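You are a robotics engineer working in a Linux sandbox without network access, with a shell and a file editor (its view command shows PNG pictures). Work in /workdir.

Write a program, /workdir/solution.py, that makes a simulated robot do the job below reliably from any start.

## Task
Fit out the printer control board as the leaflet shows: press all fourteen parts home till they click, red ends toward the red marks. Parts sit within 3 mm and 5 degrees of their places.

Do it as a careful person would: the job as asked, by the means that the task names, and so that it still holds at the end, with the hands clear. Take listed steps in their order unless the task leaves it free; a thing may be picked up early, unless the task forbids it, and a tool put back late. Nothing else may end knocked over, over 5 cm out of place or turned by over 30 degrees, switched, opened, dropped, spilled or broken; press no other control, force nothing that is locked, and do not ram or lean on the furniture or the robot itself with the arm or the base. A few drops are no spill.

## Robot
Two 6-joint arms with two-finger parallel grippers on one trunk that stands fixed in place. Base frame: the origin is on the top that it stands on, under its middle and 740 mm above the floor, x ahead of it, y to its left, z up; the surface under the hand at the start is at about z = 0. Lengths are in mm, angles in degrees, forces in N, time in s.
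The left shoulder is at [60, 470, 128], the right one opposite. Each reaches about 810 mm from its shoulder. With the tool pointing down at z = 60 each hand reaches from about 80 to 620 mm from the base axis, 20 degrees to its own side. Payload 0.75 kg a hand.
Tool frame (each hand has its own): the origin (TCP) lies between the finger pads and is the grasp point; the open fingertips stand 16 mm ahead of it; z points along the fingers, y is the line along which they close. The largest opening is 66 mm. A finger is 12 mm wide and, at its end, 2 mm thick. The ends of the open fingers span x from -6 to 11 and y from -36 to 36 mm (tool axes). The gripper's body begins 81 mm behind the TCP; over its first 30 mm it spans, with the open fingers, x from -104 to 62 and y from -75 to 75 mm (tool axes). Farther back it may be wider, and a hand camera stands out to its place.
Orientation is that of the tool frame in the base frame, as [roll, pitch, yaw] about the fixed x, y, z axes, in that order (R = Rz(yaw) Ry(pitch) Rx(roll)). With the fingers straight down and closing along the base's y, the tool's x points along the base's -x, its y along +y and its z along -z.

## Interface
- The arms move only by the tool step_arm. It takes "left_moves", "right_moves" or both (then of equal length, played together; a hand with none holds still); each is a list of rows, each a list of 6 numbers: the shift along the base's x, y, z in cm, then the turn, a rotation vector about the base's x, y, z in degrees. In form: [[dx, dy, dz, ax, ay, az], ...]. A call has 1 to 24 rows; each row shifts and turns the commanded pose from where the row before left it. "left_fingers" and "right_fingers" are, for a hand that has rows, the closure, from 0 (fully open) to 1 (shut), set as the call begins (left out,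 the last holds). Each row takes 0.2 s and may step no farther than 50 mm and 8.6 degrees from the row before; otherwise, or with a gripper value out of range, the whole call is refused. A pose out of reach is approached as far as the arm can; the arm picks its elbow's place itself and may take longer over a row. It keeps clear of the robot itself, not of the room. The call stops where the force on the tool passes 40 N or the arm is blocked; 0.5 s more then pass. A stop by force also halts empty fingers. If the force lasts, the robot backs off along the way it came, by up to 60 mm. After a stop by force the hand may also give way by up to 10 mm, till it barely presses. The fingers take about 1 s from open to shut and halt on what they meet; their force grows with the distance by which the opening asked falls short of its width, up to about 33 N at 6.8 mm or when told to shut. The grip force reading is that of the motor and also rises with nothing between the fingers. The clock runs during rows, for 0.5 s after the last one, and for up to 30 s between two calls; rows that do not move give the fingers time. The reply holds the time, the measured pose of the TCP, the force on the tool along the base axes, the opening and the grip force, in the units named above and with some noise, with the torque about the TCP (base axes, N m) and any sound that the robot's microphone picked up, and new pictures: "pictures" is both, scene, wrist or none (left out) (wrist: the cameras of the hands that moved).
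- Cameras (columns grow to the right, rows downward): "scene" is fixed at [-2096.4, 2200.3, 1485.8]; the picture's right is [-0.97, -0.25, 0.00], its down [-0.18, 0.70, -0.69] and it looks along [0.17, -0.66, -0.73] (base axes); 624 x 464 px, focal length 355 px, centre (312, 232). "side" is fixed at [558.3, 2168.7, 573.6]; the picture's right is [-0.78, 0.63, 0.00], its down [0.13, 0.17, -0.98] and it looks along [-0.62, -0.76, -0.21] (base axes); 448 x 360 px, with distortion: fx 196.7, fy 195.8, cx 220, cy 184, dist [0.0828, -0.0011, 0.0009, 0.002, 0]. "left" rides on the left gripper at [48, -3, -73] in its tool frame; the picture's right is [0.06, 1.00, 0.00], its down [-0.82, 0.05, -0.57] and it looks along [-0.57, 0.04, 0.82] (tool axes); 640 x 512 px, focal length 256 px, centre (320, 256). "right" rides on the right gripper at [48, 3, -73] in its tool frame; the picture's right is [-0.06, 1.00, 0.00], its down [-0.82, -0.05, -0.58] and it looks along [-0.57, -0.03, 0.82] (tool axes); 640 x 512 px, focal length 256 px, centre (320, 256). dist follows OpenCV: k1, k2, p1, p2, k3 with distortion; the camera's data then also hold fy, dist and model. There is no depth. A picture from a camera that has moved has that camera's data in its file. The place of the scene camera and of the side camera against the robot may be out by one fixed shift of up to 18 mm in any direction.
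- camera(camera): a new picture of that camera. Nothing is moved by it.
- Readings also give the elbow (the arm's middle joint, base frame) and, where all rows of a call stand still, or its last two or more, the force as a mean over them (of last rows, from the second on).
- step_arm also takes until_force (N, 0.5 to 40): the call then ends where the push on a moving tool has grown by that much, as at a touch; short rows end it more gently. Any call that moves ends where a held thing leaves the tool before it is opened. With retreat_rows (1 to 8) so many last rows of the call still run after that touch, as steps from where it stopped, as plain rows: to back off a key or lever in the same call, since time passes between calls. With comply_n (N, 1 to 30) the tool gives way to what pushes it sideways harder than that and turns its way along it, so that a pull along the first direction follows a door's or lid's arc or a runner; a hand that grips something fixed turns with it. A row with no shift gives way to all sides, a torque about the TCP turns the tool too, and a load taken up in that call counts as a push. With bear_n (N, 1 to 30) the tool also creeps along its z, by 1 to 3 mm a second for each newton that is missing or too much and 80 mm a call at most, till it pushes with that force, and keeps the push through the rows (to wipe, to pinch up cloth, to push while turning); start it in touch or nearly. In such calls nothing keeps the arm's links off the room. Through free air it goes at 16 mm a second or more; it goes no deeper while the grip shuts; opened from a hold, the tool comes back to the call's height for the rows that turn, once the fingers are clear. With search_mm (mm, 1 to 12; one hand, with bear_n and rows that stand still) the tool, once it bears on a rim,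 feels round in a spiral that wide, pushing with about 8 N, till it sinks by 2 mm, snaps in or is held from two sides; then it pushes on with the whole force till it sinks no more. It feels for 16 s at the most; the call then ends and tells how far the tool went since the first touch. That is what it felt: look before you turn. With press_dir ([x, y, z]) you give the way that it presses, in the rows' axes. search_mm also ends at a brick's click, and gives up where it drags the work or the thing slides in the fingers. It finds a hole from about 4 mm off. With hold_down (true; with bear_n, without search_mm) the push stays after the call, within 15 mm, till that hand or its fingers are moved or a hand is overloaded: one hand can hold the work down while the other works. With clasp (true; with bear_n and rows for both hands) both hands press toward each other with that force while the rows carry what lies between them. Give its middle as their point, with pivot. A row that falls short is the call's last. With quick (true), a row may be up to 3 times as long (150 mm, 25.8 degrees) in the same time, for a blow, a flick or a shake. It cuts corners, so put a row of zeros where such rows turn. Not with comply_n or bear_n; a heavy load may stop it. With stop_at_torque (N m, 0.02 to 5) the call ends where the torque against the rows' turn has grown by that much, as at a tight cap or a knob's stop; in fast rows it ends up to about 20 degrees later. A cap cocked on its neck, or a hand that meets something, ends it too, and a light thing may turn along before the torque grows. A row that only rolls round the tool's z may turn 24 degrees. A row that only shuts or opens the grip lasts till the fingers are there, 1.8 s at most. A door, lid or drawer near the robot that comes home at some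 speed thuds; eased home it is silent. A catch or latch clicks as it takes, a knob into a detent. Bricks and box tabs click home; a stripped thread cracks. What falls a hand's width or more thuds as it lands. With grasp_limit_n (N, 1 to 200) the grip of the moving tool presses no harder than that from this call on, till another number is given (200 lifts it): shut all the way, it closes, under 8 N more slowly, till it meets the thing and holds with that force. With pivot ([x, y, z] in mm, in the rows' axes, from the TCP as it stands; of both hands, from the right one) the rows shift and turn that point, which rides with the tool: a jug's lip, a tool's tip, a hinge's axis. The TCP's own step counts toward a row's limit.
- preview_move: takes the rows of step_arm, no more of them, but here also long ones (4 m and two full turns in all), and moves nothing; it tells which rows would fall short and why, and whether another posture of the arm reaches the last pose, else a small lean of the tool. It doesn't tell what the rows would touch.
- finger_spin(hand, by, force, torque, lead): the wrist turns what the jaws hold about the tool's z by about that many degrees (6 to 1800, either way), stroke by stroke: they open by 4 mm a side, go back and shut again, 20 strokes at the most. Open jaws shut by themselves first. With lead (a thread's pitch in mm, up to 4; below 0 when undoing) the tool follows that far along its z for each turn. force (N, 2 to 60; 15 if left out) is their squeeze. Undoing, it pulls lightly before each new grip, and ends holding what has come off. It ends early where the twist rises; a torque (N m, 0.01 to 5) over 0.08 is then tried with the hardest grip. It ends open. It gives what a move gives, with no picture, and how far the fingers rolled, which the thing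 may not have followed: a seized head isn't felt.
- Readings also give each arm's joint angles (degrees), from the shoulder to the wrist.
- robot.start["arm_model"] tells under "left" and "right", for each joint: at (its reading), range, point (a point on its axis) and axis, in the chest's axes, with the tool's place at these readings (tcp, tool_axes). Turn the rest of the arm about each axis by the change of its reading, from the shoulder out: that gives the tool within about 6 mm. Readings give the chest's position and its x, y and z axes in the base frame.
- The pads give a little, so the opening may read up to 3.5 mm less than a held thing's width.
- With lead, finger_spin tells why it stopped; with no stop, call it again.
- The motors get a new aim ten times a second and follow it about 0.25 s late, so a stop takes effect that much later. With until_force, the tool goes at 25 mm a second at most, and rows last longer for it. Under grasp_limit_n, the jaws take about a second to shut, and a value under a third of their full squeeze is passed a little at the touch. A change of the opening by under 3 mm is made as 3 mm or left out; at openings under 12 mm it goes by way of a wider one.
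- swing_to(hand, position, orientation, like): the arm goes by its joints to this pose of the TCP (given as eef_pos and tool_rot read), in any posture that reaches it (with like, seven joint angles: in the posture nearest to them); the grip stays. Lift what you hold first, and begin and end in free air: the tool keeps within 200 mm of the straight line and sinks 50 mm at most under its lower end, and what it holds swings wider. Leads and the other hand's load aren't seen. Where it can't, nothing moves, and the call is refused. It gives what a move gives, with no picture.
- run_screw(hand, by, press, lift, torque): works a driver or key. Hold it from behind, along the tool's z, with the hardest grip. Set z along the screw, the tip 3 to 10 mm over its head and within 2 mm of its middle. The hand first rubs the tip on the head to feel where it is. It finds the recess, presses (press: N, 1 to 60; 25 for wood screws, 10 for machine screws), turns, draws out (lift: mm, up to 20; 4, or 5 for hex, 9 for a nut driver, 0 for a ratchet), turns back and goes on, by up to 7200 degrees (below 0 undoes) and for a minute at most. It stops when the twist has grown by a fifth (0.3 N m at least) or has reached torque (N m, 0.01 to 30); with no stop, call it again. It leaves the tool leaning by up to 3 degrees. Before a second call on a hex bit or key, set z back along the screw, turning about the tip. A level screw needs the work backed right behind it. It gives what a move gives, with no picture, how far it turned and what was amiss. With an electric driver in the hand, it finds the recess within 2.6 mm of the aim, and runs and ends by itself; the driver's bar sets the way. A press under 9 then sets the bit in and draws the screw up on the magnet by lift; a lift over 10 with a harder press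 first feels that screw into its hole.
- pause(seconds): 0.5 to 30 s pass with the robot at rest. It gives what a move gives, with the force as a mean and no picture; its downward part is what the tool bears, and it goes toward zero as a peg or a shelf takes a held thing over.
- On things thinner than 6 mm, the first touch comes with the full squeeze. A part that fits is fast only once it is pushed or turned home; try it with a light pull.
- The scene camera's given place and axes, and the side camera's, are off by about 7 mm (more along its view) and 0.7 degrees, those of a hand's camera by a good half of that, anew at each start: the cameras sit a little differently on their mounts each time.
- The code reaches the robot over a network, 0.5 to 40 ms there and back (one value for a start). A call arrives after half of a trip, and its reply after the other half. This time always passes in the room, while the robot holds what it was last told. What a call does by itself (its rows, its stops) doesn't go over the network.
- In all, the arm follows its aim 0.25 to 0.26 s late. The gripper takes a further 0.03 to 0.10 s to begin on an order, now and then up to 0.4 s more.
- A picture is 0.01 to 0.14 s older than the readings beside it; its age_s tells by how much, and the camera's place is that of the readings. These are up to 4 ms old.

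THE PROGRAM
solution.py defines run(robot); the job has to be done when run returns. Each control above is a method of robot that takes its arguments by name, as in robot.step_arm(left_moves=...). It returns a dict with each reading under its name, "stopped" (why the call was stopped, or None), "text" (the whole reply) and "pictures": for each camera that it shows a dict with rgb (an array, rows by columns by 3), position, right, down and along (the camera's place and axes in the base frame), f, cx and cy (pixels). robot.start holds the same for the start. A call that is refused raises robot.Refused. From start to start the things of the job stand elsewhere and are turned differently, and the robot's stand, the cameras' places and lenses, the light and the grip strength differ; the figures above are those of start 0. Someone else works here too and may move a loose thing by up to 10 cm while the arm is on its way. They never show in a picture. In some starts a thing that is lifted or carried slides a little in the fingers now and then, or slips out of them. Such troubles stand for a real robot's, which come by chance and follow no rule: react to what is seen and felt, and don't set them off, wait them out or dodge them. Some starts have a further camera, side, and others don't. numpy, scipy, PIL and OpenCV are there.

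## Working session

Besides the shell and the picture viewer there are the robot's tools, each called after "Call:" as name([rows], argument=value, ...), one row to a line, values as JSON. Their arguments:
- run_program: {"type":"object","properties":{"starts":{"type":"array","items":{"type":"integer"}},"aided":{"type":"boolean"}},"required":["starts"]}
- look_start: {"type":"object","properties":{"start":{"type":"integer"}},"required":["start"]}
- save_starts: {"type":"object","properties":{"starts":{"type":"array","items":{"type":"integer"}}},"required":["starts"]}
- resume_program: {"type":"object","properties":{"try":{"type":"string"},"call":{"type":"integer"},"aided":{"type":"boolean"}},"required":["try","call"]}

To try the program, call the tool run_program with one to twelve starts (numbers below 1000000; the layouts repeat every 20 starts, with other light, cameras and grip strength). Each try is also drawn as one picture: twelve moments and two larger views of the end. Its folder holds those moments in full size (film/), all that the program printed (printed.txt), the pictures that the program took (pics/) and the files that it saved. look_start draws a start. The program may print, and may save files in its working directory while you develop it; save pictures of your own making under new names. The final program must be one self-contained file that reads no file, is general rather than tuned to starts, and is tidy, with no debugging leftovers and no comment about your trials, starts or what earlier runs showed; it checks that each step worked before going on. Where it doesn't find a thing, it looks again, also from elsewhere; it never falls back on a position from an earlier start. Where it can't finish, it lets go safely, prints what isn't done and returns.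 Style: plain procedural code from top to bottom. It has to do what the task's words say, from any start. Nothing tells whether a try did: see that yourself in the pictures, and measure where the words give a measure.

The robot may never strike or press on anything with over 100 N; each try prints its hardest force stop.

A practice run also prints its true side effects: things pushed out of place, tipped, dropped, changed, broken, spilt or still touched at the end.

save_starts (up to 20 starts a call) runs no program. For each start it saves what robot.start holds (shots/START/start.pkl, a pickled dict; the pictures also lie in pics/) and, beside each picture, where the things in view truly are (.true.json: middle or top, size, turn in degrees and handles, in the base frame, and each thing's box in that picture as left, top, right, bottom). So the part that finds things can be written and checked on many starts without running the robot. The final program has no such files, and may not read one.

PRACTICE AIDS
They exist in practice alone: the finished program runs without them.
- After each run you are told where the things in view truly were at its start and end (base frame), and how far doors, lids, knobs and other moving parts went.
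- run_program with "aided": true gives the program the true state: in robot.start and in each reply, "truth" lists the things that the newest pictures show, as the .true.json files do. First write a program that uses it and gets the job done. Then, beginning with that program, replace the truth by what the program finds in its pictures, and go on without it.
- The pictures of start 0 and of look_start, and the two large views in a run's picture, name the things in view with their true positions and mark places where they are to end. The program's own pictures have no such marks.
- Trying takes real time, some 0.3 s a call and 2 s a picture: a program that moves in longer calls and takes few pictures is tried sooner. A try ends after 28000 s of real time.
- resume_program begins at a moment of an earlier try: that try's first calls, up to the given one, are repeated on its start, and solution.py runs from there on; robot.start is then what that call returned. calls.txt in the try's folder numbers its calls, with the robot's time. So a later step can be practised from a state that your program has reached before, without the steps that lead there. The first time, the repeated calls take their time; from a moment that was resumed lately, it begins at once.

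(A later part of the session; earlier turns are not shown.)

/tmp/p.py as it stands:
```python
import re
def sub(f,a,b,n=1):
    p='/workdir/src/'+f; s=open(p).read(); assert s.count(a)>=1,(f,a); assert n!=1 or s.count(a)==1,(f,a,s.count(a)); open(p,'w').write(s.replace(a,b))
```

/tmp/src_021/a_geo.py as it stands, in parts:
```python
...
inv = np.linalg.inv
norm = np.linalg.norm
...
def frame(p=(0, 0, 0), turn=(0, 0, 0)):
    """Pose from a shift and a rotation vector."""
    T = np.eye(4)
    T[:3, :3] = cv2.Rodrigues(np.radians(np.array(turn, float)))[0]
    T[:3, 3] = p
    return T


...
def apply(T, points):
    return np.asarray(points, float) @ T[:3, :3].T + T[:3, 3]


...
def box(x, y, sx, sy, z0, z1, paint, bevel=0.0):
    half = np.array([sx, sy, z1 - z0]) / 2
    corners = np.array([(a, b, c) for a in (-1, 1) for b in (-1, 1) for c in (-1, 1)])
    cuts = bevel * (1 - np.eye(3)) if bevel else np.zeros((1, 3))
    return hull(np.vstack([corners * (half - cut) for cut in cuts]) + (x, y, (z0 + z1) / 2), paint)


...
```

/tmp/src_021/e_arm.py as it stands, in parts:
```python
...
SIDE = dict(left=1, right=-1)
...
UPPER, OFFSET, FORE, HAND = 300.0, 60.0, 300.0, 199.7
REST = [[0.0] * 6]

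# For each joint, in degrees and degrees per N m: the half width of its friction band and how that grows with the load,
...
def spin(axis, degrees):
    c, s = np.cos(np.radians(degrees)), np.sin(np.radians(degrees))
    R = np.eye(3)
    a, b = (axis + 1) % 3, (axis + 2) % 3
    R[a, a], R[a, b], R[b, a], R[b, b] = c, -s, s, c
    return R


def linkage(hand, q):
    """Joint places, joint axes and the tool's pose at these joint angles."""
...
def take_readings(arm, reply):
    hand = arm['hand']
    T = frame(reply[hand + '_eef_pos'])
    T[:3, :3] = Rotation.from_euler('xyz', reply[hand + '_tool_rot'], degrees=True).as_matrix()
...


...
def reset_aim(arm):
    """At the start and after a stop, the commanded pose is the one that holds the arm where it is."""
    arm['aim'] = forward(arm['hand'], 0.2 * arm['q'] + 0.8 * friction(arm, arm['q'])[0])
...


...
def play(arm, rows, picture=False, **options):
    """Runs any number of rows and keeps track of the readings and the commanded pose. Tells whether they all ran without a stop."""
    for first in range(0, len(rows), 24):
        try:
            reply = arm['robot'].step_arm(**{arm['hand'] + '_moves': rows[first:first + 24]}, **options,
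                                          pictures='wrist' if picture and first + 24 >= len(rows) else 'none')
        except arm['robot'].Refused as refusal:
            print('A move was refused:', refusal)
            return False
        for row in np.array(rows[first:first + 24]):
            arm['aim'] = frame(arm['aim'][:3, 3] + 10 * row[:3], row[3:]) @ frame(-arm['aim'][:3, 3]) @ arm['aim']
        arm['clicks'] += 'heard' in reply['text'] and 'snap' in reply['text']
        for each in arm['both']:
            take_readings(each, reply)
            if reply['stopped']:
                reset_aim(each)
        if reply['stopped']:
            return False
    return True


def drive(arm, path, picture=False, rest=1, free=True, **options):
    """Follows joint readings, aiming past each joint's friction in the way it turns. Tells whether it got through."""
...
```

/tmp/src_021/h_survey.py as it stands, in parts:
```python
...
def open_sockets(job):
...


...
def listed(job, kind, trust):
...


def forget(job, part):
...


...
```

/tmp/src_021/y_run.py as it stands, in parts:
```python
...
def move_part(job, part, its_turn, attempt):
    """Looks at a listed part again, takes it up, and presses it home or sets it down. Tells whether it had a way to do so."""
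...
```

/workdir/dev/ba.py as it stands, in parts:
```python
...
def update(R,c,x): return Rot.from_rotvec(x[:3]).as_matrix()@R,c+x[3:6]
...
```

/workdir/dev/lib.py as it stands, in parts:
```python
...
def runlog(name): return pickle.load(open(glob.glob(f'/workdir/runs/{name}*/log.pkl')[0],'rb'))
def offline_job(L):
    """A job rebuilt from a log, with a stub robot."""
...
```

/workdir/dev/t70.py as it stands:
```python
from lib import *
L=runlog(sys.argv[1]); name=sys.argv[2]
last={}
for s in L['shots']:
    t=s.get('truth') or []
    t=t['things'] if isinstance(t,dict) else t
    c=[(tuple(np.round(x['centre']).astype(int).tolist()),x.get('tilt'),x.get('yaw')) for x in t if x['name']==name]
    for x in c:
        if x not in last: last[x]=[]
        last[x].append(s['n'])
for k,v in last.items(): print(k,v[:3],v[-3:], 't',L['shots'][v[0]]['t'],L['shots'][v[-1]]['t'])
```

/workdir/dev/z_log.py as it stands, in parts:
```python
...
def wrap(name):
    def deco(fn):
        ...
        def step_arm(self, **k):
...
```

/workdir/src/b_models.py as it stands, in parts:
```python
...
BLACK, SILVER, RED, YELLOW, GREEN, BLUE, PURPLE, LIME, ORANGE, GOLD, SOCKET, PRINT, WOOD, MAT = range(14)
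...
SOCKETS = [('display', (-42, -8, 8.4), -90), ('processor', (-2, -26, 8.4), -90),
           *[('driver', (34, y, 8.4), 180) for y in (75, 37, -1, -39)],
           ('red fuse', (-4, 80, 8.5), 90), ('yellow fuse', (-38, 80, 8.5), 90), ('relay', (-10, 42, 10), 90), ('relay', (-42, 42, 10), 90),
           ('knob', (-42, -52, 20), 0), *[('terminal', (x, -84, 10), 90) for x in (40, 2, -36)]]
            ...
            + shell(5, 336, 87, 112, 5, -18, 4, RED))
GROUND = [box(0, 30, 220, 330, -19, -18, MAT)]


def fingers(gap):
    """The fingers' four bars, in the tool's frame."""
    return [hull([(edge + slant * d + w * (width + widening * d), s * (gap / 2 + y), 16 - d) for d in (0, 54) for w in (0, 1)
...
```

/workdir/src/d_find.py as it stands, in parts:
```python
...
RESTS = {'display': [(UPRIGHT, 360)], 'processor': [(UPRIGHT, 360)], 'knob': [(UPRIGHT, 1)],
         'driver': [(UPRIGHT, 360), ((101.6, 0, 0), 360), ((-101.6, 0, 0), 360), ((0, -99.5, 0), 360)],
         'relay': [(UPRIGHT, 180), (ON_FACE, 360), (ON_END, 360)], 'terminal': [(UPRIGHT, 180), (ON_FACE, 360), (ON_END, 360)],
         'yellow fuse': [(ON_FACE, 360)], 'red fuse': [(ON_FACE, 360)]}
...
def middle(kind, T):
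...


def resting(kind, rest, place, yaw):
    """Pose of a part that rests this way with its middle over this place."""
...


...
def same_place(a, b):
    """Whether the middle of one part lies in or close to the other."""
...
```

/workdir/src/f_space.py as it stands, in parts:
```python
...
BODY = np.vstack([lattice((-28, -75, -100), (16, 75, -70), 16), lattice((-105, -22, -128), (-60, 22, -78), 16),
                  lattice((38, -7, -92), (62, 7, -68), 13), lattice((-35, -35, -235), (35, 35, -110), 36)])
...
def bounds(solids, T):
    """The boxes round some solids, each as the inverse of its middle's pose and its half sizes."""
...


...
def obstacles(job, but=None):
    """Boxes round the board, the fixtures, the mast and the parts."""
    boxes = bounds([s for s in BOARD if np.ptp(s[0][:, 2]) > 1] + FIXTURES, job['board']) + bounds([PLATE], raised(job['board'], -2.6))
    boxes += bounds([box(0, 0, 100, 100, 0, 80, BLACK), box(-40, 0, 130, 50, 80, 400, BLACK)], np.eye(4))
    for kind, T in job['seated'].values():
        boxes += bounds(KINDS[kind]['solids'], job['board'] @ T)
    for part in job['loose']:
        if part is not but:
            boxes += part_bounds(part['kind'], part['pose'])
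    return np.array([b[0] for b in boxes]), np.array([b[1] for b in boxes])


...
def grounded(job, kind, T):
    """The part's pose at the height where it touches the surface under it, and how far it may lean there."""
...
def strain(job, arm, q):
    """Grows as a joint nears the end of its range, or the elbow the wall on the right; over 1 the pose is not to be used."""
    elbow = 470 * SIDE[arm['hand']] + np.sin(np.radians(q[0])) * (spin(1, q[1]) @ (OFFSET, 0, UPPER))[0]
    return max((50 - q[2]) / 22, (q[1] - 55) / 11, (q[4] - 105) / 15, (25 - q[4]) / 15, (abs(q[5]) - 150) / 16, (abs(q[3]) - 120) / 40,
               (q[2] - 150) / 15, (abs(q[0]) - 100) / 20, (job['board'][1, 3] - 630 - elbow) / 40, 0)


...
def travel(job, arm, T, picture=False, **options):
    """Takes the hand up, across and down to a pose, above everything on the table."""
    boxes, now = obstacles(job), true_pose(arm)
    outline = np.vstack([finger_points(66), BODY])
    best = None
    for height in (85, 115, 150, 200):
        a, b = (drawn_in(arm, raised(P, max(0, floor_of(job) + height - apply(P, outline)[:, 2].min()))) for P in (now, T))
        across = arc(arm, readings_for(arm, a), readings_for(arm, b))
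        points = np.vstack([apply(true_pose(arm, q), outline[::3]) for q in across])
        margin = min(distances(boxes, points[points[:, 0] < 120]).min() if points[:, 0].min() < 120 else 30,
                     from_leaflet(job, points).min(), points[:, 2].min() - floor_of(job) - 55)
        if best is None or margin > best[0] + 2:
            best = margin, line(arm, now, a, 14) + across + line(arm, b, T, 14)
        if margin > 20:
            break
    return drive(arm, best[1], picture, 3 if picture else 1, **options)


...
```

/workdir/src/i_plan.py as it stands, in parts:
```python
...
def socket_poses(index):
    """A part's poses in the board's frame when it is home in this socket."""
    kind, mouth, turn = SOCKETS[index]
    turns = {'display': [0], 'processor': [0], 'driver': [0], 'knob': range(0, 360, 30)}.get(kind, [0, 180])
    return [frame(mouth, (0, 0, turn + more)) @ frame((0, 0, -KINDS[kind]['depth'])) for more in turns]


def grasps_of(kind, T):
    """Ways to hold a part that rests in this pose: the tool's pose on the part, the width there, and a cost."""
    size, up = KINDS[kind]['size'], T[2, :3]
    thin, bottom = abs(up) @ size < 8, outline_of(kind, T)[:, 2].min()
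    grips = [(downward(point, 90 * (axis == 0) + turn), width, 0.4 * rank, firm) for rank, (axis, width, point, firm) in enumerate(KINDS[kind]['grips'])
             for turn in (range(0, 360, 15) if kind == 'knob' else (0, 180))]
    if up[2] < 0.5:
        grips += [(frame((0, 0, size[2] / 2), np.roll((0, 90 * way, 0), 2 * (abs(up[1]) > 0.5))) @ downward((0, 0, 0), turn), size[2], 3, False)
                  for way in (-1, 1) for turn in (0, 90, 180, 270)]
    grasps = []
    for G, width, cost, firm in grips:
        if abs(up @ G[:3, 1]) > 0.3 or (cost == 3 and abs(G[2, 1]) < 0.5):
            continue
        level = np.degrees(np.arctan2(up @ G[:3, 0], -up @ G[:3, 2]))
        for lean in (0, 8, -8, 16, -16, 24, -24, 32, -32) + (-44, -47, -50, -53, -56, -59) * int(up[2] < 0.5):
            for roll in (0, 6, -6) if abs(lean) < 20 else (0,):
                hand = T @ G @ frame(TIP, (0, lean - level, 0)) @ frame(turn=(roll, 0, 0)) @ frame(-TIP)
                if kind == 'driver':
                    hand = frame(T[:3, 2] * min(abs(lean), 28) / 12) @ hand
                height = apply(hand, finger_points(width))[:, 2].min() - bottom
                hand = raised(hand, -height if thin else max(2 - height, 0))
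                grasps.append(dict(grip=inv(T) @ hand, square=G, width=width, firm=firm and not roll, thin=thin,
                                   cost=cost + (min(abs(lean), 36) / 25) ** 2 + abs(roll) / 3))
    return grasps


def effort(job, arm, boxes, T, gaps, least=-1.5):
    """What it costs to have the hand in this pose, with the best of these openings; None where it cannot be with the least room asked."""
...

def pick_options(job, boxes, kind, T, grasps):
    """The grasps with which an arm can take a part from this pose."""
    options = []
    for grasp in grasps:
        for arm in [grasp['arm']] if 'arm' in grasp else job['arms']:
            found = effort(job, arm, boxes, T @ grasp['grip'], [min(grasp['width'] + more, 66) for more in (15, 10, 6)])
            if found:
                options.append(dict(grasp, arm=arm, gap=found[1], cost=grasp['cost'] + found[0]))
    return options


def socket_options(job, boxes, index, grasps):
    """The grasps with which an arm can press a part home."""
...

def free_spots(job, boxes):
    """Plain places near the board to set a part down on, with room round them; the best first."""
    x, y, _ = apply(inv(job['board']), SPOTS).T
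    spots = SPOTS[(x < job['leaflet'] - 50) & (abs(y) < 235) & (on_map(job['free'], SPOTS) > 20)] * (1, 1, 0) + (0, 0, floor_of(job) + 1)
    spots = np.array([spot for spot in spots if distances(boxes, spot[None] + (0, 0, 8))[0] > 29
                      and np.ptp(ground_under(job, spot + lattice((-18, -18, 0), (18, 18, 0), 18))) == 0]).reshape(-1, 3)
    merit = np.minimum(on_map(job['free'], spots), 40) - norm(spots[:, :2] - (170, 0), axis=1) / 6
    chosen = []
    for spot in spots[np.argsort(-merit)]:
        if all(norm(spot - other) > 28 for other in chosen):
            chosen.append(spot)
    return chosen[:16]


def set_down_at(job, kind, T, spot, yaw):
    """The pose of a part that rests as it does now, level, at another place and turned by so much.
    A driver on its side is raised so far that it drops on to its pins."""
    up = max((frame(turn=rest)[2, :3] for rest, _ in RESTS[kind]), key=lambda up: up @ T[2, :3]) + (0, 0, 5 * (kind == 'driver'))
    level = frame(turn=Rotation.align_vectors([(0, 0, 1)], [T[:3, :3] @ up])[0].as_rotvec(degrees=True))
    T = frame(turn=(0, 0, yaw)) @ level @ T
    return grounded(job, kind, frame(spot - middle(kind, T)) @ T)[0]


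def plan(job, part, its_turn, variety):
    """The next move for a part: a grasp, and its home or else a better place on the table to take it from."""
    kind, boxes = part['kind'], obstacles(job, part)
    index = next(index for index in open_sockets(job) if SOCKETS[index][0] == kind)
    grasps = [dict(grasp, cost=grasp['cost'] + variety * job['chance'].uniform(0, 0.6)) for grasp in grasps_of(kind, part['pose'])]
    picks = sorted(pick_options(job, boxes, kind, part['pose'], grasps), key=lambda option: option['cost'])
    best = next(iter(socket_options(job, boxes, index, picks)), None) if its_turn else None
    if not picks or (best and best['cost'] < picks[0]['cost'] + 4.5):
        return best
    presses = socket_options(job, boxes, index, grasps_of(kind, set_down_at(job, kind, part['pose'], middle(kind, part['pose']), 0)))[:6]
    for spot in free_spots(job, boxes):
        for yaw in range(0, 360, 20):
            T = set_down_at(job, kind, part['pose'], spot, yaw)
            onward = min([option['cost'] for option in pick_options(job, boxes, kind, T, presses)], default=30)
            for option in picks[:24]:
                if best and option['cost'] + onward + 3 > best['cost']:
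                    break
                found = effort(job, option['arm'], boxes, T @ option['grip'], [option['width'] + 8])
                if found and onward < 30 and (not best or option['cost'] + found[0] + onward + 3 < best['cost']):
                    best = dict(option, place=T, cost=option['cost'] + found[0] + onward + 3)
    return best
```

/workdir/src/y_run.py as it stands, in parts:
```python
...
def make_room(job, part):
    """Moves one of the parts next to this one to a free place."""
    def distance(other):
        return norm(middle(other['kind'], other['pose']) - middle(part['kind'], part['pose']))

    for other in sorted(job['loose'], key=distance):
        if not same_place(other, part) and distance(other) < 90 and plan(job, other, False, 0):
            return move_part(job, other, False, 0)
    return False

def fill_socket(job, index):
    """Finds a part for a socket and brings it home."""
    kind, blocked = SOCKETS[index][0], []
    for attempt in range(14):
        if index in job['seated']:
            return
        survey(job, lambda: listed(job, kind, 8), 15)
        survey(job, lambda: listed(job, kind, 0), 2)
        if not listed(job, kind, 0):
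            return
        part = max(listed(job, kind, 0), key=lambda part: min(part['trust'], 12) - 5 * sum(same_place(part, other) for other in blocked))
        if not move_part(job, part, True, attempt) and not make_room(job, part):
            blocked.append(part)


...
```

```bash
cd /workdir && cat > /tmp/e5.py <<'E'
exec(open('/tmp/p.py').read())
sub('e_arm.py',"""        for each in arm['both']:
            take_readings(each, reply)
            if reply['stopped']:
                reset_aim(each)
        if reply['stopped']:
            return False
""","""        for each in arm['both']:
            take_readings(each, reply)
        if reply['stopped'] or 'out of reach' in reply['text']:
            for each in arm['both'] if reply['stopped'] else [arm]:
                reset_aim(each)
            return False
""")
sub('f_space.py','''or the elbow the wall on the right; over 1 the pose is not to be used."""
    elbow = 470 * SIDE[arm['hand']] + np.sin(np.radians(q[0])) * (spin(1, q[1]) @ (OFFSET, 0, UPPER))[0]
''','''the elbow the wall on the right, or the forearm the mast;
    over 1 the pose is not to be used."""
    _, _, elbow, _, wrist, _ = linkage(arm['hand'], q)[0]
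    forearm = np.linspace(elbow, wrist, 12)
    from_mast = norm(forearm - np.clip(forearm, MAST[1][0].min(0), MAST[1][0].max(0)), axis=1).min()
''')
sub('f_space.py',"(job['board'][1, 3] - 630 - elbow) / 40, 0)","(job['board'][1, 3] - 630 - elbow[1]) / 40, (62 - from_mast) / 32, 0)")
sub('f_space.py',"bounds([box(0, 0, 100, 100, 0, 80, BLACK), box(-40, 0, 130, 50, 80, 400, BLACK)], np.eye(4))","bounds(MAST, np.eye(4))")
sub('b_models.py',"""GROUND = [box(0, 30, 220, 330, -19, -18, MAT)]
""","""GROUND = [box(0, 30, 220, 330, -19, -18, MAT)]

# The foot and the post between the arms, in the base frame.
MAST = [box(0, 0, 100, 100, 0, 80, BLACK), box(-40, 0, 130, 50, 80, 400, BLACK)]
""")
sub('f_space.py',"    return drive(arm, best[1], picture,","    return drive(arm, np.clip(best[1], -JOINT_ENDS, JOINT_ENDS), picture,")
sub('e_arm.py',"REST = [[0.0] * 6]\n","JOINT_ENDS = np.array([170, 68, 174, 170, 121, 170])\nREST = [[0.0] * 6]\n")
sub('i_plan.py',"""                grasps.append(dict(grip=inv(T) @ hand, square=G, width=width, firm=firm and not roll, thin=thin,
                                   cost=cost + (min(abs(lean), 36) / 25) ** 2 + abs(roll) / 3))
""","""                if apply(hand, BODY)[:, 2].min() > bottom + 6:
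                    grasps.append(dict(grip=inv(T) @ hand, square=G, width=width, firm=firm and not roll, thin=thin,
                                       cost=cost + (min(abs(lean), 36) / 25) ** 2 + abs(roll) / 3))
""")
sub('i_plan.py',"""        for arm in [grasp['arm']] if 'arm' in grasp else job['arms']:
            for home in socket_poses(index)[:2] if SOCKETS[index][0] != 'knob' else socket_poses(index)[::2]:
                found = effort(job, arm, boxes, job['board'] @ home @ grasp['grip'], [grasp['width'] + 5], 0.7)
                if found:
                    options.append(dict(grasp, arm=arm, index=index, home=home, cost=grasp['cost'] + found[0] + slant))
""","""        for arm in [grasp['arm']] if 'arm' in grasp else job['arms']:
            ways = [dict(grasp, arm=arm, index=index, home=home, cost=grasp['cost'] + found[0] + slant) for home in socket_poses(index)
                    for found in [effort(job, arm, boxes, job['board'] @ home @ grasp['grip'], [grasp['width'] + 5], 0.7)] if found]
            options += sorted(ways, key=lambda way: way['cost'])[:1]
""")
sub('i_plan.py',"'knob': range(0, 360, 30)}","'knob': range(0, 360, 60)}")
sub('i_plan.py','''def free_spots(job, boxes):
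    """Plain places near the board to set a part down on, with room round them; the best first."""''','''def free_spots(job, boxes, clear_of):
    """Plain places near the board to set a part down on, with room round them and away from these places; the best first."""''')
sub('i_plan.py',"""        if all(norm(spot - other) > 28 for other in chosen):""","""        if all(norm(spot - other) > 28 for other in chosen) and all(norm(spot - place) > 130 for place in clear_of):""")
sub('i_plan.py','''def plan(job, part, its_turn, variety):
    """The next move for a part: a grasp, and its home or else a better place on the table to take it from."""''','''def plan(job, part, clear_of, variety):
    """The next move for a part: a grasp, and its home or else a better place on the table to take it from.
    A part that is to be cleared away from some places does not go home yet."""''')
sub('i_plan.py',"None) if its_turn else None","None) if not clear_of else None")
sub('i_plan.py',"0)))[:6]","0)))[:8]")
sub('i_plan.py',"in free_spots(job, boxes):","in free_spots(job, boxes, clear_of):")
sub('y_run.py',"its_turn","clear_of",0)
sub('y_run.py',"""    def distance(other):
        return norm(middle(other['kind'], other['pose']) - middle(part['kind'], part['pose']))

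    for other in sorted(job['loose'], key=distance):
        if not same_place(other, part) and distance(other) < 90 and plan(job, other, False, 0):
            return move_part(job, other, False, 0)
""","""    place = middle(part['kind'], part['pose'])

    def distance(other):
        return norm(middle(other['kind'], other['pose']) - place)

    for other in sorted(job['loose'], key=distance):
        if not same_place(other, part) and distance(other) < 110 and plan(job, other, [place], 0):
            return move_part(job, other, [place], 0)
""")
sub('y_run.py',"move_part(job, part, True, attempt)","move_part(job, part, [], attempt)")
E
python3 /tmp/e5.py; cat > dev/t_plan2.py <<'E'
from lib import *
from multiprocessing import Pool
cv2.setNumThreads(1)
def one(name):
    L=runlog(name); s=[s for s in L['shots'] if len(s['state']['seated'])==6][:1]
    if not s: return name
    s=s[0]; job=offline_job(L); job.update(board=s['state']['board'],leaflet=s['state']['leaflet'],seated=dict(s['state']['seated']),loose=s['state']['loose'],free=L['job']['free']); out=name+f" b{job['board'][:2,3].round()}"
    for kind in ('red fuse','yellow fuse'):
        c=listed(job,kind,0)
        if not c: out+=' | unlisted'; continue
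        part=max(c,key=lambda p:p['trust']); t=time.time(); o=plan(job,part,[],0)
        out+=f" | {middle(kind,part['pose'])[:2].round()} "+(f"{o['cost']:.1f} {o['arm']['hand'][0]} "+(f"stage {middle(kind,o['place'])[:2].round()}" if 'place' in o else f"home {np.degrees(np.arccos(-o['grip'][2,2])):.0f}") if o else 'NONE')+f' {time.time()-t:.0f}s'
        i=6+(kind[0]=='y'); job['seated'][i]=(kind,socket_poses(i)[0]); forget(job,part)
    return out
with Pool(2) as P: print('\n'.join(P.map(one,sys.argv[1:],1)))
E
time ./py dev/t_plan2.py $(cd runs; ls -d 020_start* 021_start*)
```

```text
Traceback (most recent call last):
  File "/workdir/dev/t_plan2.py", line 15, in <module>
    with Pool(2) as P: print('\n'.join(P.map(one,sys.argv[1:],1)))
                             ~~~~~~~~~^^^^^^^^^^^^^^^^^^^^^^^^^^^
TypeError: sequence item 14: expected str instance, NoneType found

real	0m36.443s
user	1m6.628s
sys	0m0.461s
```

```bash
cd /workdir && sed -i "s/print('\\\\n'.join(P.map(one,sys.argv\[1:\],1)))/print(*P.map(one,sys.argv[1:],1),sep='\\\\n')/" dev/t_plan2.py && tail -3 dev/t_plan2.py && time ./py dev/t_plan2.py $(cd runs; ls -d 020_start* 021_start*)
```

```text
        i=6+(kind[0]=='y'); job['seated'][i]=(kind,socket_poses(i)[0]); forget(job,part)
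    return out
with Pool(2) as P: print(*P.map(one,sys.argv[1:],1),sep='\n')
020_start56 b[337. -50.] | [154.  -6.] 7.0 l stage [225. 105.] 2s | [ 276. -180.] 6.3 r home 46 2s
020_start57 b[340.  -3.] | [ 127. -183.] 5.3 l home 43 2s | [444. -64.] 6.7 r stage [210. -15.] 2s
020_start58 b[293.  -4.] | [125. -63.] 7.1 l stage [165.  90.] 2s | [420. -53.] 6.9 r stage [165.  90.] 2s
020_start59 b[ 346. -151.] | [ 482. -230.] 7.2 r stage [285.  15.] 1s | [  80. -164.] 7.4 r stage [135. -30.] 2s
020_start60 b[341.  46.] | [ 318. -196.] 7.0 r stage [225.  60.] 1s | [183.  55.] 6.7 r stage [225. -60.] 1s
020_start61 b[349.  47.] | [159.  57.] 7.3 r stage [225. -45.] 1s | [486. -96.] 6.7 r stage [225. -45.] 1s
020_start62 b[341.  51.] | [204. -35.] 6.9 l stage [210. -15.] 1s | [ 399. -231.] 6.9 r stage [210. -15.] 1s
020_start63 b[342.  48.] | [476.  57.] 8.4 l stage [210.  15.] 1s | [ 346. -258.] 6.6 r stage [105.  60.] 1s
020_start64 b[347.  50.] | [214.  66.] 6.8 l stage [225. -30.] 1s | [ 415. -113.] 10.7 r stage [225. -30.] 1s
020_start67 b[348.  98.] | [ 271. -152.] 7.3 r stage [240.  60.] 1s | [ 359. -144.] 6.7 r stage [165. -15.] 1s
021_start65 b[342. -52.] | [ 408. -287.] 6.1 r home 43 2s | [ 205. -295.] 6.8 r stage [210. -45.] 2s
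021_start66 b[293.  -1.] | [ 121. -134.] 7.1 r stage [180.  45.] 2s | [334. 177.] 6.9 l stage [180. 165.] 2s
021_start68 b[346.   2.] | [  95. -199.] 6.9 r stage [240.  30.] 2s | [ 105. -108.] 4.4 r home 43 0s
021_start69 b[353.  47.] | [ 217. -185.] 7.8 r stage [ 150. -105.] 1s | [390. 209.] 7.2 l stage [120. 120.] 1s
None
021_start71 b[342.  48.] | [479. 123.] 7.1 l stage [225.  45.] 1s | [210. 236.] 6.9 l stage [135. -15.] 1s
021_start72 b[341.  47.] | [ 303. -237.] 7.0 r stage [225.   0.] 1s | [156. -24.] 6.8 l stage [120.  30.] 1s
021_start73 b[ 343. -153.] | [ 229. -253.] 7.0 r stage [225.  60.] 2s | [ 481. -136.] 6.8 r stage [225. -30.] 2s
021_start74 b[346. -51.] | [134.  54.] 7.0 l stage [225. -30.] 2s | [469. -11.] 7.4 l stage [225. -30.] 2s
021_start75 b[346. -54.] | [213. -31.] 7.0 r stage [225. -15.] 2s | [184.  38.] 6.8 l stage [240. 105.] 2s
021_start76 b[337. -49.] | [153.  -6.] 7.4 l stage [225.  90.] 2s | [ 274. -177.] 6.8 r stage [135. -90.] 2s
021_start77 b[340.  -3.] | [ 128. -183.] 6.9 l home 40 2s | [444. -62.] 7.0 r stage [225.  -0.] 2s
real	0m37.770s
user	1m9.251s
sys	0m0.278s
```

```bash
cd /workdir && ./py dev/t_plan2.py 021_start70; ./py dev/t_plan2.py $(cd runs; ls -d 017_start* 018_start*) | cut -c1-150; cat py
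```

```text
017_start32 b[341.  47.] | [ 303. -237.] 7.0 r stage [225. -30.] 1s | [156. -23.] 6.7 r stage [225.  30.] 1s
017_start33 b[ 343. -154.] | [ 228. -253.] 7.0 r stage [210.   0.] 2s | [ 481. -136.] 6.8 r stage [135. -90.] 2s
017_start34 b[346. -52.] | [134.  54.] 7.0 l stage [225. -30.] 2s | [471. -15.] 7.6 l stage [225. -30.] 2s
017_start35 b[347. -54.] | [212. -30.] 6.8 r home 40 2s | [183.  38.] 6.7 l stage [225. -30.] 2s
017_start36 b[337. -50.] | [153.  -6.] 7.2 l stage [225.  30.] 2s | [ 273. -180.] 6.6 r home 46 2s
017_start37 b[339.  -3.] | [ 127. -183.] 5.3 l home 43 2s | [444. -62.] 7.2 r stage [225.  90.] 2s
017_start38 b[292.  -4.] | [125. -63.] 7.1 l stage [180.  90.] 2s | [419. -54.] 7.1 r stage [180.  90.] 2s
017_start39 b[ 346. -151.] | [ 482. -229.] 7.1 r stage [225. -30.] 1s | [  77. -164.] 6.6 r stage [225. -30.] 2s
017_start40 b[341.  45.] | [ 317. -198.] 7.1 r stage [225. -60.] 1s | [183.  54.] 6.8 r stage [225. -60.] 1s
017_start41 b[350.  47.] | [161.  56.] 7.1 r stage [240.  45.] 1s | [488. -96.] 6.8 r stage [240.  45.] 1s
017_start42 b[340.  51.] | [205. -38.] 7.1 l stage [225. -15.] 1s | [ 398. -230.] 6.7 r stage [225. -15.] 1s
017_start43 b[342.  47.] | [475.  56.] 8.5 l stage [225. -30.] 1s | [ 345. -258.] 6.6 r stage [135. -60.] 1s
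018_start44 b[347.  50.] | [214.  67.] 6.9 l stage [225.  30.] 2s | [ 413. -106.] 10.5 r stage [135. -30.] 2s
018_start45 b[342. -52.] | [ 407. -286.] 7.2 r stage [ 225. -105.] 2s | [ 205. -293.] 6.8 r stage [ 225. -105.] 2s
018_start46 b[293.  -1.] | [ 121. -134.] 7.2 r stage [180.  75.] 2s | [332. 176.] 6.8 l stage [180.  75.] 2s
018_start47 b[348.  98.] | [ 270. -150.] 4.6 l home 40 0s | [ 360. -147.] 6.8 r stage [165.  -0.] 1s
018_start48 b[346.   3.] | [  95. -201.] 7.0 r stage [225.  75.] 2s | [ 105. -109.] 4.0 r home 43 0s
018_start49 b[353.  47.] | [ 217. -185.] 7.6 r stage [135. -60.] 1s | [390. 208.] 7.2 l stage [120. -30.] 1s
018_start50 b[344.  46.] | [144. -32.] 7.0 r stage [225. -75.] 1s | [ 247. -203.] 5.0 l home 40 1s
018_start51 b[342.  48.] | [479. 123.] 7.1 l stage [225.  30.] 1s | [210. 237.] 6.9 l stage [135. -30.] 1s
018_start52 b[341.  47.] | [ 303. -237.] 6.8 r stage [225. -30.] 1s | [158. -23.] 6.7 r stage [225.  30.] 1s
018_start53 b[ 343. -154.] | [ 229. -253.] 7.1 r stage [225. -30.] 2s | [ 481. -137.] 5.1 l home 40 2s
018_start54 b[346. -52.] | [134.  54.] 7.0 l stage [225. -30.] 2s | [471. -15.] 7.5 l stage [225. -30.] 2s
018_start55 b[348. -54.] | [212. -31.] 6.9 r home 40 2s | [183.  38.] 6.9 l stage [225. -15.] 2s
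#!/bin/bash
export PYTHONPATH=/workdir/dev:$PYTHONPATH OMP_NUM_THREADS=1 OPENBLAS_NUM_THREADS=1
exec python3 "$@"
```

```bash
cd /workdir && cat > dev/zz_seated.py <<'E'

@wrap('new_job')
def _(inner, robot):
    job = inner(robot)
    job['seated'].update({i: (SOCKETS[i][0], socket_poses(i)[0]) for i in range(14) if i != 5})
    return job
E
./mk dev/z_log.py dev/zz_seated.py; tail -3 runs/021_start70/calls.txt | cut -c1-150
```

```text
1745 solution.py
402 1349.8 s step_arm
403 1350.5 s step_arm
404 1355.0 s step_arm
```

Call:
resume_program(try="021_start70", call=404, aided=true)

```text
start 70: the program crashed; ended at 1355 s after 0 calls; force stops 0; side effects: none; picture: runs/023_start70/film.png
truly, at the start (base frame, mm): stepper driver middle [296.0, 223.0, 14.0], turned -79.0 degrees; stepper driver middle [462.0, 174.0, 14.0], turned -78.0 degrees; stepper driver middle [417.0, 293.0, 14.0], turned 90.0 degrees; stepper driver middle [435.0, 22.0, 14.0], turned 10.0 degrees; plug-in relay middle [259.0, 284.0, 17.0], turned 172.0 degrees; yellow fuse middle [248.0, -202.0, 4.0], turned -123.0 degrees; plug-in relay middle [432.0, -24.0, 17.0], turned -67.0 degrees; terminal block middle [216.0, 66.0, 14.0], turned -41.0 degrees; terminal block middle [235.0, 105.0, 14.0], turned 53.0 degrees; terminal block middle [397.0, -257.0, 12.0], turned -25.0 degrees; display module middle [378.0, 197.0, 10.0], turned -179.0 degrees; menu knob middle [219.0, -2.0, 10.0], turned 72.0 degrees; scrap tray middle [350.0, 383.0, 13.0], turned -90.0 degrees; new gear middle [215.0, 452.0, 9.0], turned -90.0 degrees; leaflet middle [605.0, 51.0, 133.0], turned -89.0 degrees; worn gear middle [405.0, 538.0, 9.0], turned -90.0 degrees
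truly, at the end (base frame, mm): stepper driver middle [379.0, 123.0, 34.0], turned -89.0 degrees; stepper driver middle [379.0, 84.0, 34.0], turned -90.0 degrees; stepper driver middle [450.0, 376.0, 9.0], turned -66.0 degrees; stepper driver middle [379.0, 46.0, 34.0], turned -91.0 degrees; plug-in relay middle [303.0, 90.0, 37.0], turned 90.0 degrees; plug-in relay middle [335.0, 90.0, 37.0], turned -89.0 degrees; terminal block middle [309.0, -37.0, 33.0], turned -90.0 degrees; terminal block middle [347.0, -36.0, 33.0], turned 90.0 degrees; display module middle [303.0, 39.0, 30.0], turned -90.0 degrees; new gear middle [215.0, 452.0, 9.0], turned -90.0 degrees; scrap tray middle [350.0, 383.0, 13.0], turned -90.0 degrees; worn gear middle [405.0, 538.0, 9.0], turned -90.0 degrees; cooling fan middle [380.0, 688.0, 7.0], turned -90.0 degrees
Traceback (most recent call last):
  File "solution.py", line 1736, in _
    try: inner(robot)
         ~~~~~^^^^^^^
  File "solution.py", line 1635, in run
    job = new_job(robot)
  File "solution.py", line 1649, in <lambda>
    inner = globals()[name]; globals()[name] = lambda *a, **k: fn(inner, *a, **k)
                                                               ~~^^^^^^^^^^^^^^^^
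  File "solution.py", line 1743, in _
    job = inner(robot)
  File "solution.py", line 1649, in <lambda>
    inner = globals()[name]; globals()[name] = lambda *a, **k: fn(inner, *a, **k)
                                                               ~~^^^^^^^^^^^^^^^^
  File "solution.py", line 1657, in _
    JOB.append(inner(robot)); step = robot.step_arm
               ~~~~~^^^^^^^
  File "solution.py", line 1562, in new_job
    picture = robot.start['pictures'][hand]
              ~~~~~~~~~~~~~~~~~~~~~~~^^^^^^
KeyError: 'left'

During handling of the above exception, another exception occurred:

Traceback (most recent call last):
  File "solution.py", line 1649, in <lambda>
    inner = globals()[name]; globals()[name] = lambda *a, **k: fn(inner, *a, **k)
                                                               ~~^^^^^^^^^^^^^^^^
  File "solution.py", line 1738, in _
    LOG['final'] = state_of(JOB[0]); LOG['job'] = {k: v for k, v in JOB[0].items() if k not in ('arms', 'active')}; pickle.dump(LOG, open('log.pkl', 'wb'))
                            ~~~^^^
IndexError: list index out of range
```

```bash
cd /workdir && cat > dev/zz_seated.py <<'E'

@wrap('new_job')
def _(inner, robot):
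    class R:
        Refused = robot.Refused; step_arm = robot.step_arm
        start = robot.step_arm(left_moves=REST, right_moves=REST, pictures='wrist')
    job = inner(R)
    job['seated'].update({i: (SOCKETS[i][0], socket_poses(i)[0]) for i in range(14) if i != 5})
    return job
E
./mk dev/z_log.py dev/zz_seated.py
```

```text
1748 solution.py
```

Call:
resume_program(try="021_start70", call=404, aided=true)

```text
start 70: the program ran to its end; ended at 1738 s after 88 calls; force stops 0; side effects: none; picture: runs/024_start70/film.png
truly, at the start (base frame, mm): stepper driver middle [296.0, 223.0, 14.0], turned -79.0 degrees; stepper driver middle [462.0, 174.0, 14.0], turned -78.0 degrees; stepper driver middle [417.0, 293.0, 14.0], turned 90.0 degrees; stepper driver middle [435.0, 22.0, 14.0], turned 10.0 degrees; plug-in relay middle [259.0, 284.0, 17.0], turned 172.0 degrees; yellow fuse middle [248.0, -202.0, 4.0], turned -123.0 degrees; plug-in relay middle [432.0, -24.0, 17.0], turned -67.0 degrees; terminal block middle [216.0, 66.0, 14.0], turned -41.0 degrees; terminal block middle [235.0, 105.0, 14.0], turned 53.0 degrees; terminal block middle [397.0, -257.0, 12.0], turned -25.0 degrees; display module middle [378.0, 197.0, 10.0], turned -179.0 degrees; menu knob middle [219.0, -2.0, 10.0], turned 72.0 degrees; scrap tray middle [350.0, 383.0, 13.0], turned -90.0 degrees; new gear middle [215.0, 452.0, 9.0], turned -90.0 degrees; leaflet middle [605.0, 51.0, 133.0], turned -89.0 degrees; worn gear middle [405.0, 538.0, 9.0], turned -90.0 degrees
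truly, at the end (base frame, mm): stepper driver middle [379.0, 123.0, 34.0], turned -89.0 degrees; stepper driver middle [379.0, 84.0, 34.0], turned -90.0 degrees; stepper driver middle [379.0, 9.0, 34.0], turned -90.0 degrees; stepper driver middle [379.0, 46.0, 34.0], turned -91.0 degrees; red fuse middle [341.0, 127.0, 31.0], turned -91.0 degrees; plug-in relay middle [303.0, 90.0, 37.0], turned 90.0 degrees; yellow fuse middle [307.0, 127.0, 31.0], turned 90.0 degrees; plug-in relay middle [335.0, 90.0, 37.0], turned -89.0 degrees; terminal block middle [309.0, -37.0, 33.0], turned -90.0 degrees; terminal block middle [347.0, -36.0, 33.0], turned 90.0 degrees; terminal block middle [385.0, -36.0, 33.0], turned -90.0 degrees; processor module middle [343.0, 21.0, 29.0], turned -91.0 degrees; display module middle [303.0, 39.0, 30.0], turned -90.0 degrees; menu knob middle [303.0, -4.0, 37.0], turned 71.0 degrees; scrap tray middle [350.0, 383.0, 13.0], turned -90.0 degrees; cooling fan middle [380.0, 688.0, 7.0], turned -90.0 degrees
All fourteen parts clicked home.
|5 ROOM ROOM ROOM stage slid3
cpu 89 pics 42 seated 14
```

```bash
cd /workdir && cut -c1-170 runs/024_start70/trace.txt; ./py dev/t70.py 024_start70 'stepper driver' | tail -7
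```

```text
[43/25] ==== 5 driver
[46/27] examine left driver L [451.  376.8   6.4] t9.1 -> driver L [450.3 375.2   6.9] t9.8
[46/27] ROOM
[49/29] examine left driver L [450.3 375.2   6.9] t9.8 -> driver L [450.4 375.2   6.8] t10.1
[49/29] ROOM
[52/31] examine left driver L [450.4 375.2   6.8] t10.1 -> driver L [450.6 375.1   6.9] t9.5
[52/31] ROOM
[54/33] examine left driver L [450.6 375.1   6.9] t9.5 -> driver L [450.4 375.3   6.8] t10.0
[54/33] pick left w 12.7 gap 27.7 tilt 47 cost 6.9 [225.   30.   12.8] tip [-1.7 -0.  18.3]
[60/35]   held fit 0.51 [] [ 0.5  0.  -0.1]   tip [-1.8  0.3 18.4] gap 11.7
[63/36]   held fit 0.74 match 0.54 turn 2 0.54 [ 2.6  0.3 -0.1] SLID  tip [-1.8 -1.5 16.5] gap 11.7
[72/38] examine right driver [225.   30.   12.8] t20.0 -> driver [223.   28.6  12.3] t11.9
[72/38] pick right w 10.1 gap 25.1 tilt 8 cost 0.8 home tip [-1.  -0.  14.7]
[77/40]   held fit 0.77 [] [ 0.  -0.2  0. ]   tip [ 0.1  0.  13.1] gap 8.8
[78/41]   held fit 0.77 match 0.65  [ 0. -0. -0.]   tip [ 0.1  0.  13.1] gap 8.8
[83/41]   press True 3 [ 0.3 -0.1  3.1 -0.1  0.2  0.2] [-0.4 -0.1 -0.3 -0.7  0.9  0.2] 8.8 [-3.6 -5.  -2.6]
((379, 84, 34), 0, -90.0) [0, 1, 2] [39, 40, 41] t 1360.7 1714.3
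((450, 376, 9), 102, -66.0) [0, 1, 2] [32, 33, 34] t 1360.7 1648.2
((379, 46, 34), 0, -91.0) [0, 1, 2] [39, 40, 41] t 1360.7 1714.3
((450, 376, 9), 102, -68.0) [35] [35] t 1654.0 1654.0
((225, 31, 28), 10, -27.0) [36] [36] t 1666.6 1666.6
((224, 30, 14), 0, -27.0) [37, 38, 39] [38, 39, 40] t 1692.3 1709.5
((380, 8, 50), 0, -90.0) [41] [41] t 1714.3 1714.3
```

```bash
cd /workdir && cat > /tmp/e6.py <<'E'
exec(open('/tmp/p.py').read())
s=open('/workdir/src/i_plan.py').read()
s=s[:s.index('def set_down_at')]+'''def levelled(kind, T, stand_up):
    """A part's pose turned level in its present rest, or else so far up from its side that it drops on to its pins."""
    up = max((frame(turn=rest)[2, :3] for rest, _ in RESTS[kind]), key=lambda up: up @ T[2, :3]) + (0, 0, 5 * stand_up)
    return frame(turn=Rotation.align_vectors([(0, 0, 1)], [T[:3, :3] @ up])[0].as_rotvec(degrees=True)) @ T


def from_the_top(grasps):
    return [grasp for grasp in grasps if grasp['grip'][2, 2] < -0.57]


def plan(job, part, clear_of, variety):
    """The next move for a part: a grasp, and its home or else a better place on the table to take it from.
    A part that is to be cleared away from some places does not go home yet."""
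    kind, boxes = part['kind'], obstacles(job, part)
    index = next(index for index in open_sockets(job) if SOCKETS[index][0] == kind)
    grasps = [dict(grasp, cost=grasp['cost'] + variety * job['chance'].uniform(0, 0.6)) for grasp in grasps_of(kind, part['pose'])]
    picks = sorted(pick_options(job, boxes, kind, part['pose'], grasps), key=lambda option: option['cost'])
    best = None if clear_of else next(iter(socket_options(job, boxes, index, picks)), None)
    if not picks or (best and best['cost'] < picks[0]['cost'] + 4.5):
        return best
    stand_up = kind == 'driver' and bool(from_the_top(picks))
    level = levelled(kind, part['pose'], stand_up)
    wanted = socket_options(job, boxes, index, grasps_of(kind, level))[:8] or from_the_top(grasps)
    for spot in free_spots(job, boxes, clear_of):
        for yaw in range(0, 360, 20):
            T = grounded(job, kind, frame(spot, (0, 0, yaw)) @ frame(-middle(kind, level)) @ level)[0]
            onward = min([option['cost'] for option in pick_options(job, boxes, T, wanted)], default=30)
            for option in (from_the_top(picks) if stand_up else picks)[:24]:
                if best and option['cost'] + onward + 3 > best['cost']:
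                    break
                found = effort(job, option['arm'], boxes, T @ option['grip'], [option['width'] + 8])
                if found and onward < 30 and (not best or option['cost'] + found[0] + onward + 3 < best['cost']):
                    best = dict(option, place=T, cost=option['cost'] + found[0] + onward + 3)
    return best
'''
s=s.replace("pick_options(job, boxes, kind, ","pick_options(job, boxes, ")
open('/workdir/src/i_plan.py','w').write(s)
E
python3 /tmp/e6.py; cat > dev/t_plan3.py <<'E'
from lib import *
from multiprocessing import Pool
cv2.setNumThreads(1)
def one(name):
    L=runlog(name); s=[s for s in L['shots'] if len(s['state']['seated'])==2][0]; rng=np.random.default_rng(int(name[-2:])); out=name
    for part in listed(s['state'],'driver',8)[:3]:
        job=offline_job(L); job.update(board=s['state']['board'],leaflet=s['state']['leaflet'],seated=dict(s['state']['seated']),loose=list(s['state']['loose']),free=L['job']['free'])
        forget(job,part); r=rng.integers(1,4); p=middle('driver',part['pose']); part=dict(part,pose=grounded(job,'driver',resting('driver',RESTS['driver'][r][0],p,rng.uniform(0,360)))[0]); out+=f' | r{r}'; t=time.time()
        for i in range(2,2+rng.integers(0,4)): job['seated'][i]=('driver',socket_poses(i)[0])
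        for k in range(4):
            o=plan(job,part,[],0)
            if not o: out+=' NONE'; break
            out+=f" {o['cost']:.0f}"+('home%.0f'%np.degrees(np.arccos(-o['grip'][2,2])) if 'home' in o else 'up' if o['place'][2,2]>.5 else 'side')
            if 'home' in o: break
            part=dict(part,pose=o['place'] if o['place'][2,2]<.5 else grounded(job,'driver',frame(middle('driver',o['place']))@levelled('driver',frame(-middle('driver',o['place']))@o['place'],0))[0])
        out+=f' {time.time()-t:.0f}s'
    return out
with Pool(2) as P: print(*P.map(one,sys.argv[1:],1),sep='\n')
E
./py dev/t_plan3.py $(cd runs; ls -d 020_start* 021_start6*)
```

```text
020_start56 | r2 6side 6up 0home0 5s | r3 10side 5home47 4s | r1 6side 6up 0home0 5s
020_start57 | r1 6up 0home8 3s | r3 9side 6home47 4s | r1 6side 6up 0home0 5s
020_start58 | r2 11up 0home0 3s | r3 10side 6up 0home0 5s | r2 6side 6up 0home8 5s
020_start59 | r3 8side 5home47 3s | r2 7up 1home8 3s | r2 7up 0home0 3s
020_start60 | r1 8up 0home0 3s | r3 6up 0home0 3s | r3 10side 6up 0home8 7s
020_start61 | r2 6side 6up 0home0 5s | r2 7side 6up 0home0 5s | r1 10up 0home8 3s
020_start62 | r2 6side 7up 0home0 5s | r3 8up 0home8 3s | r1 6side 7up 0home0 5s
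020_start63 | r2 9up 0home0 3s | r3 9side 6home44 3s | r1 6side 6up 0home8 5s
020_start64 | r2 8up 0home8 3s | r1 8up 0home0 3s | r2 8up 0home8 3s
020_start67 | r3 8side 5home47 3s | r2 8up 0home0 3s | r3 8side 5home47 4s
021_start65 | r1 8up 0home0 2s | r1 7side 6up 0home0 4s | r3 7up 0home0 2s
021_start66 | r3 6home47 2s | r2 6side 7up 1home0 5s | r3 8up 0home0 3s
021_start68 | r2 6side 6up 0home0 5s | r1 6side 6up 0home8 5s | r3 6home44 2s
021_start69 | r1 6side 7up 0home0 4s | r3 NONE 5s
```

```bash
cd /workdir && ./mk dev/z_log.py
```

```text
1742 solution.py
```

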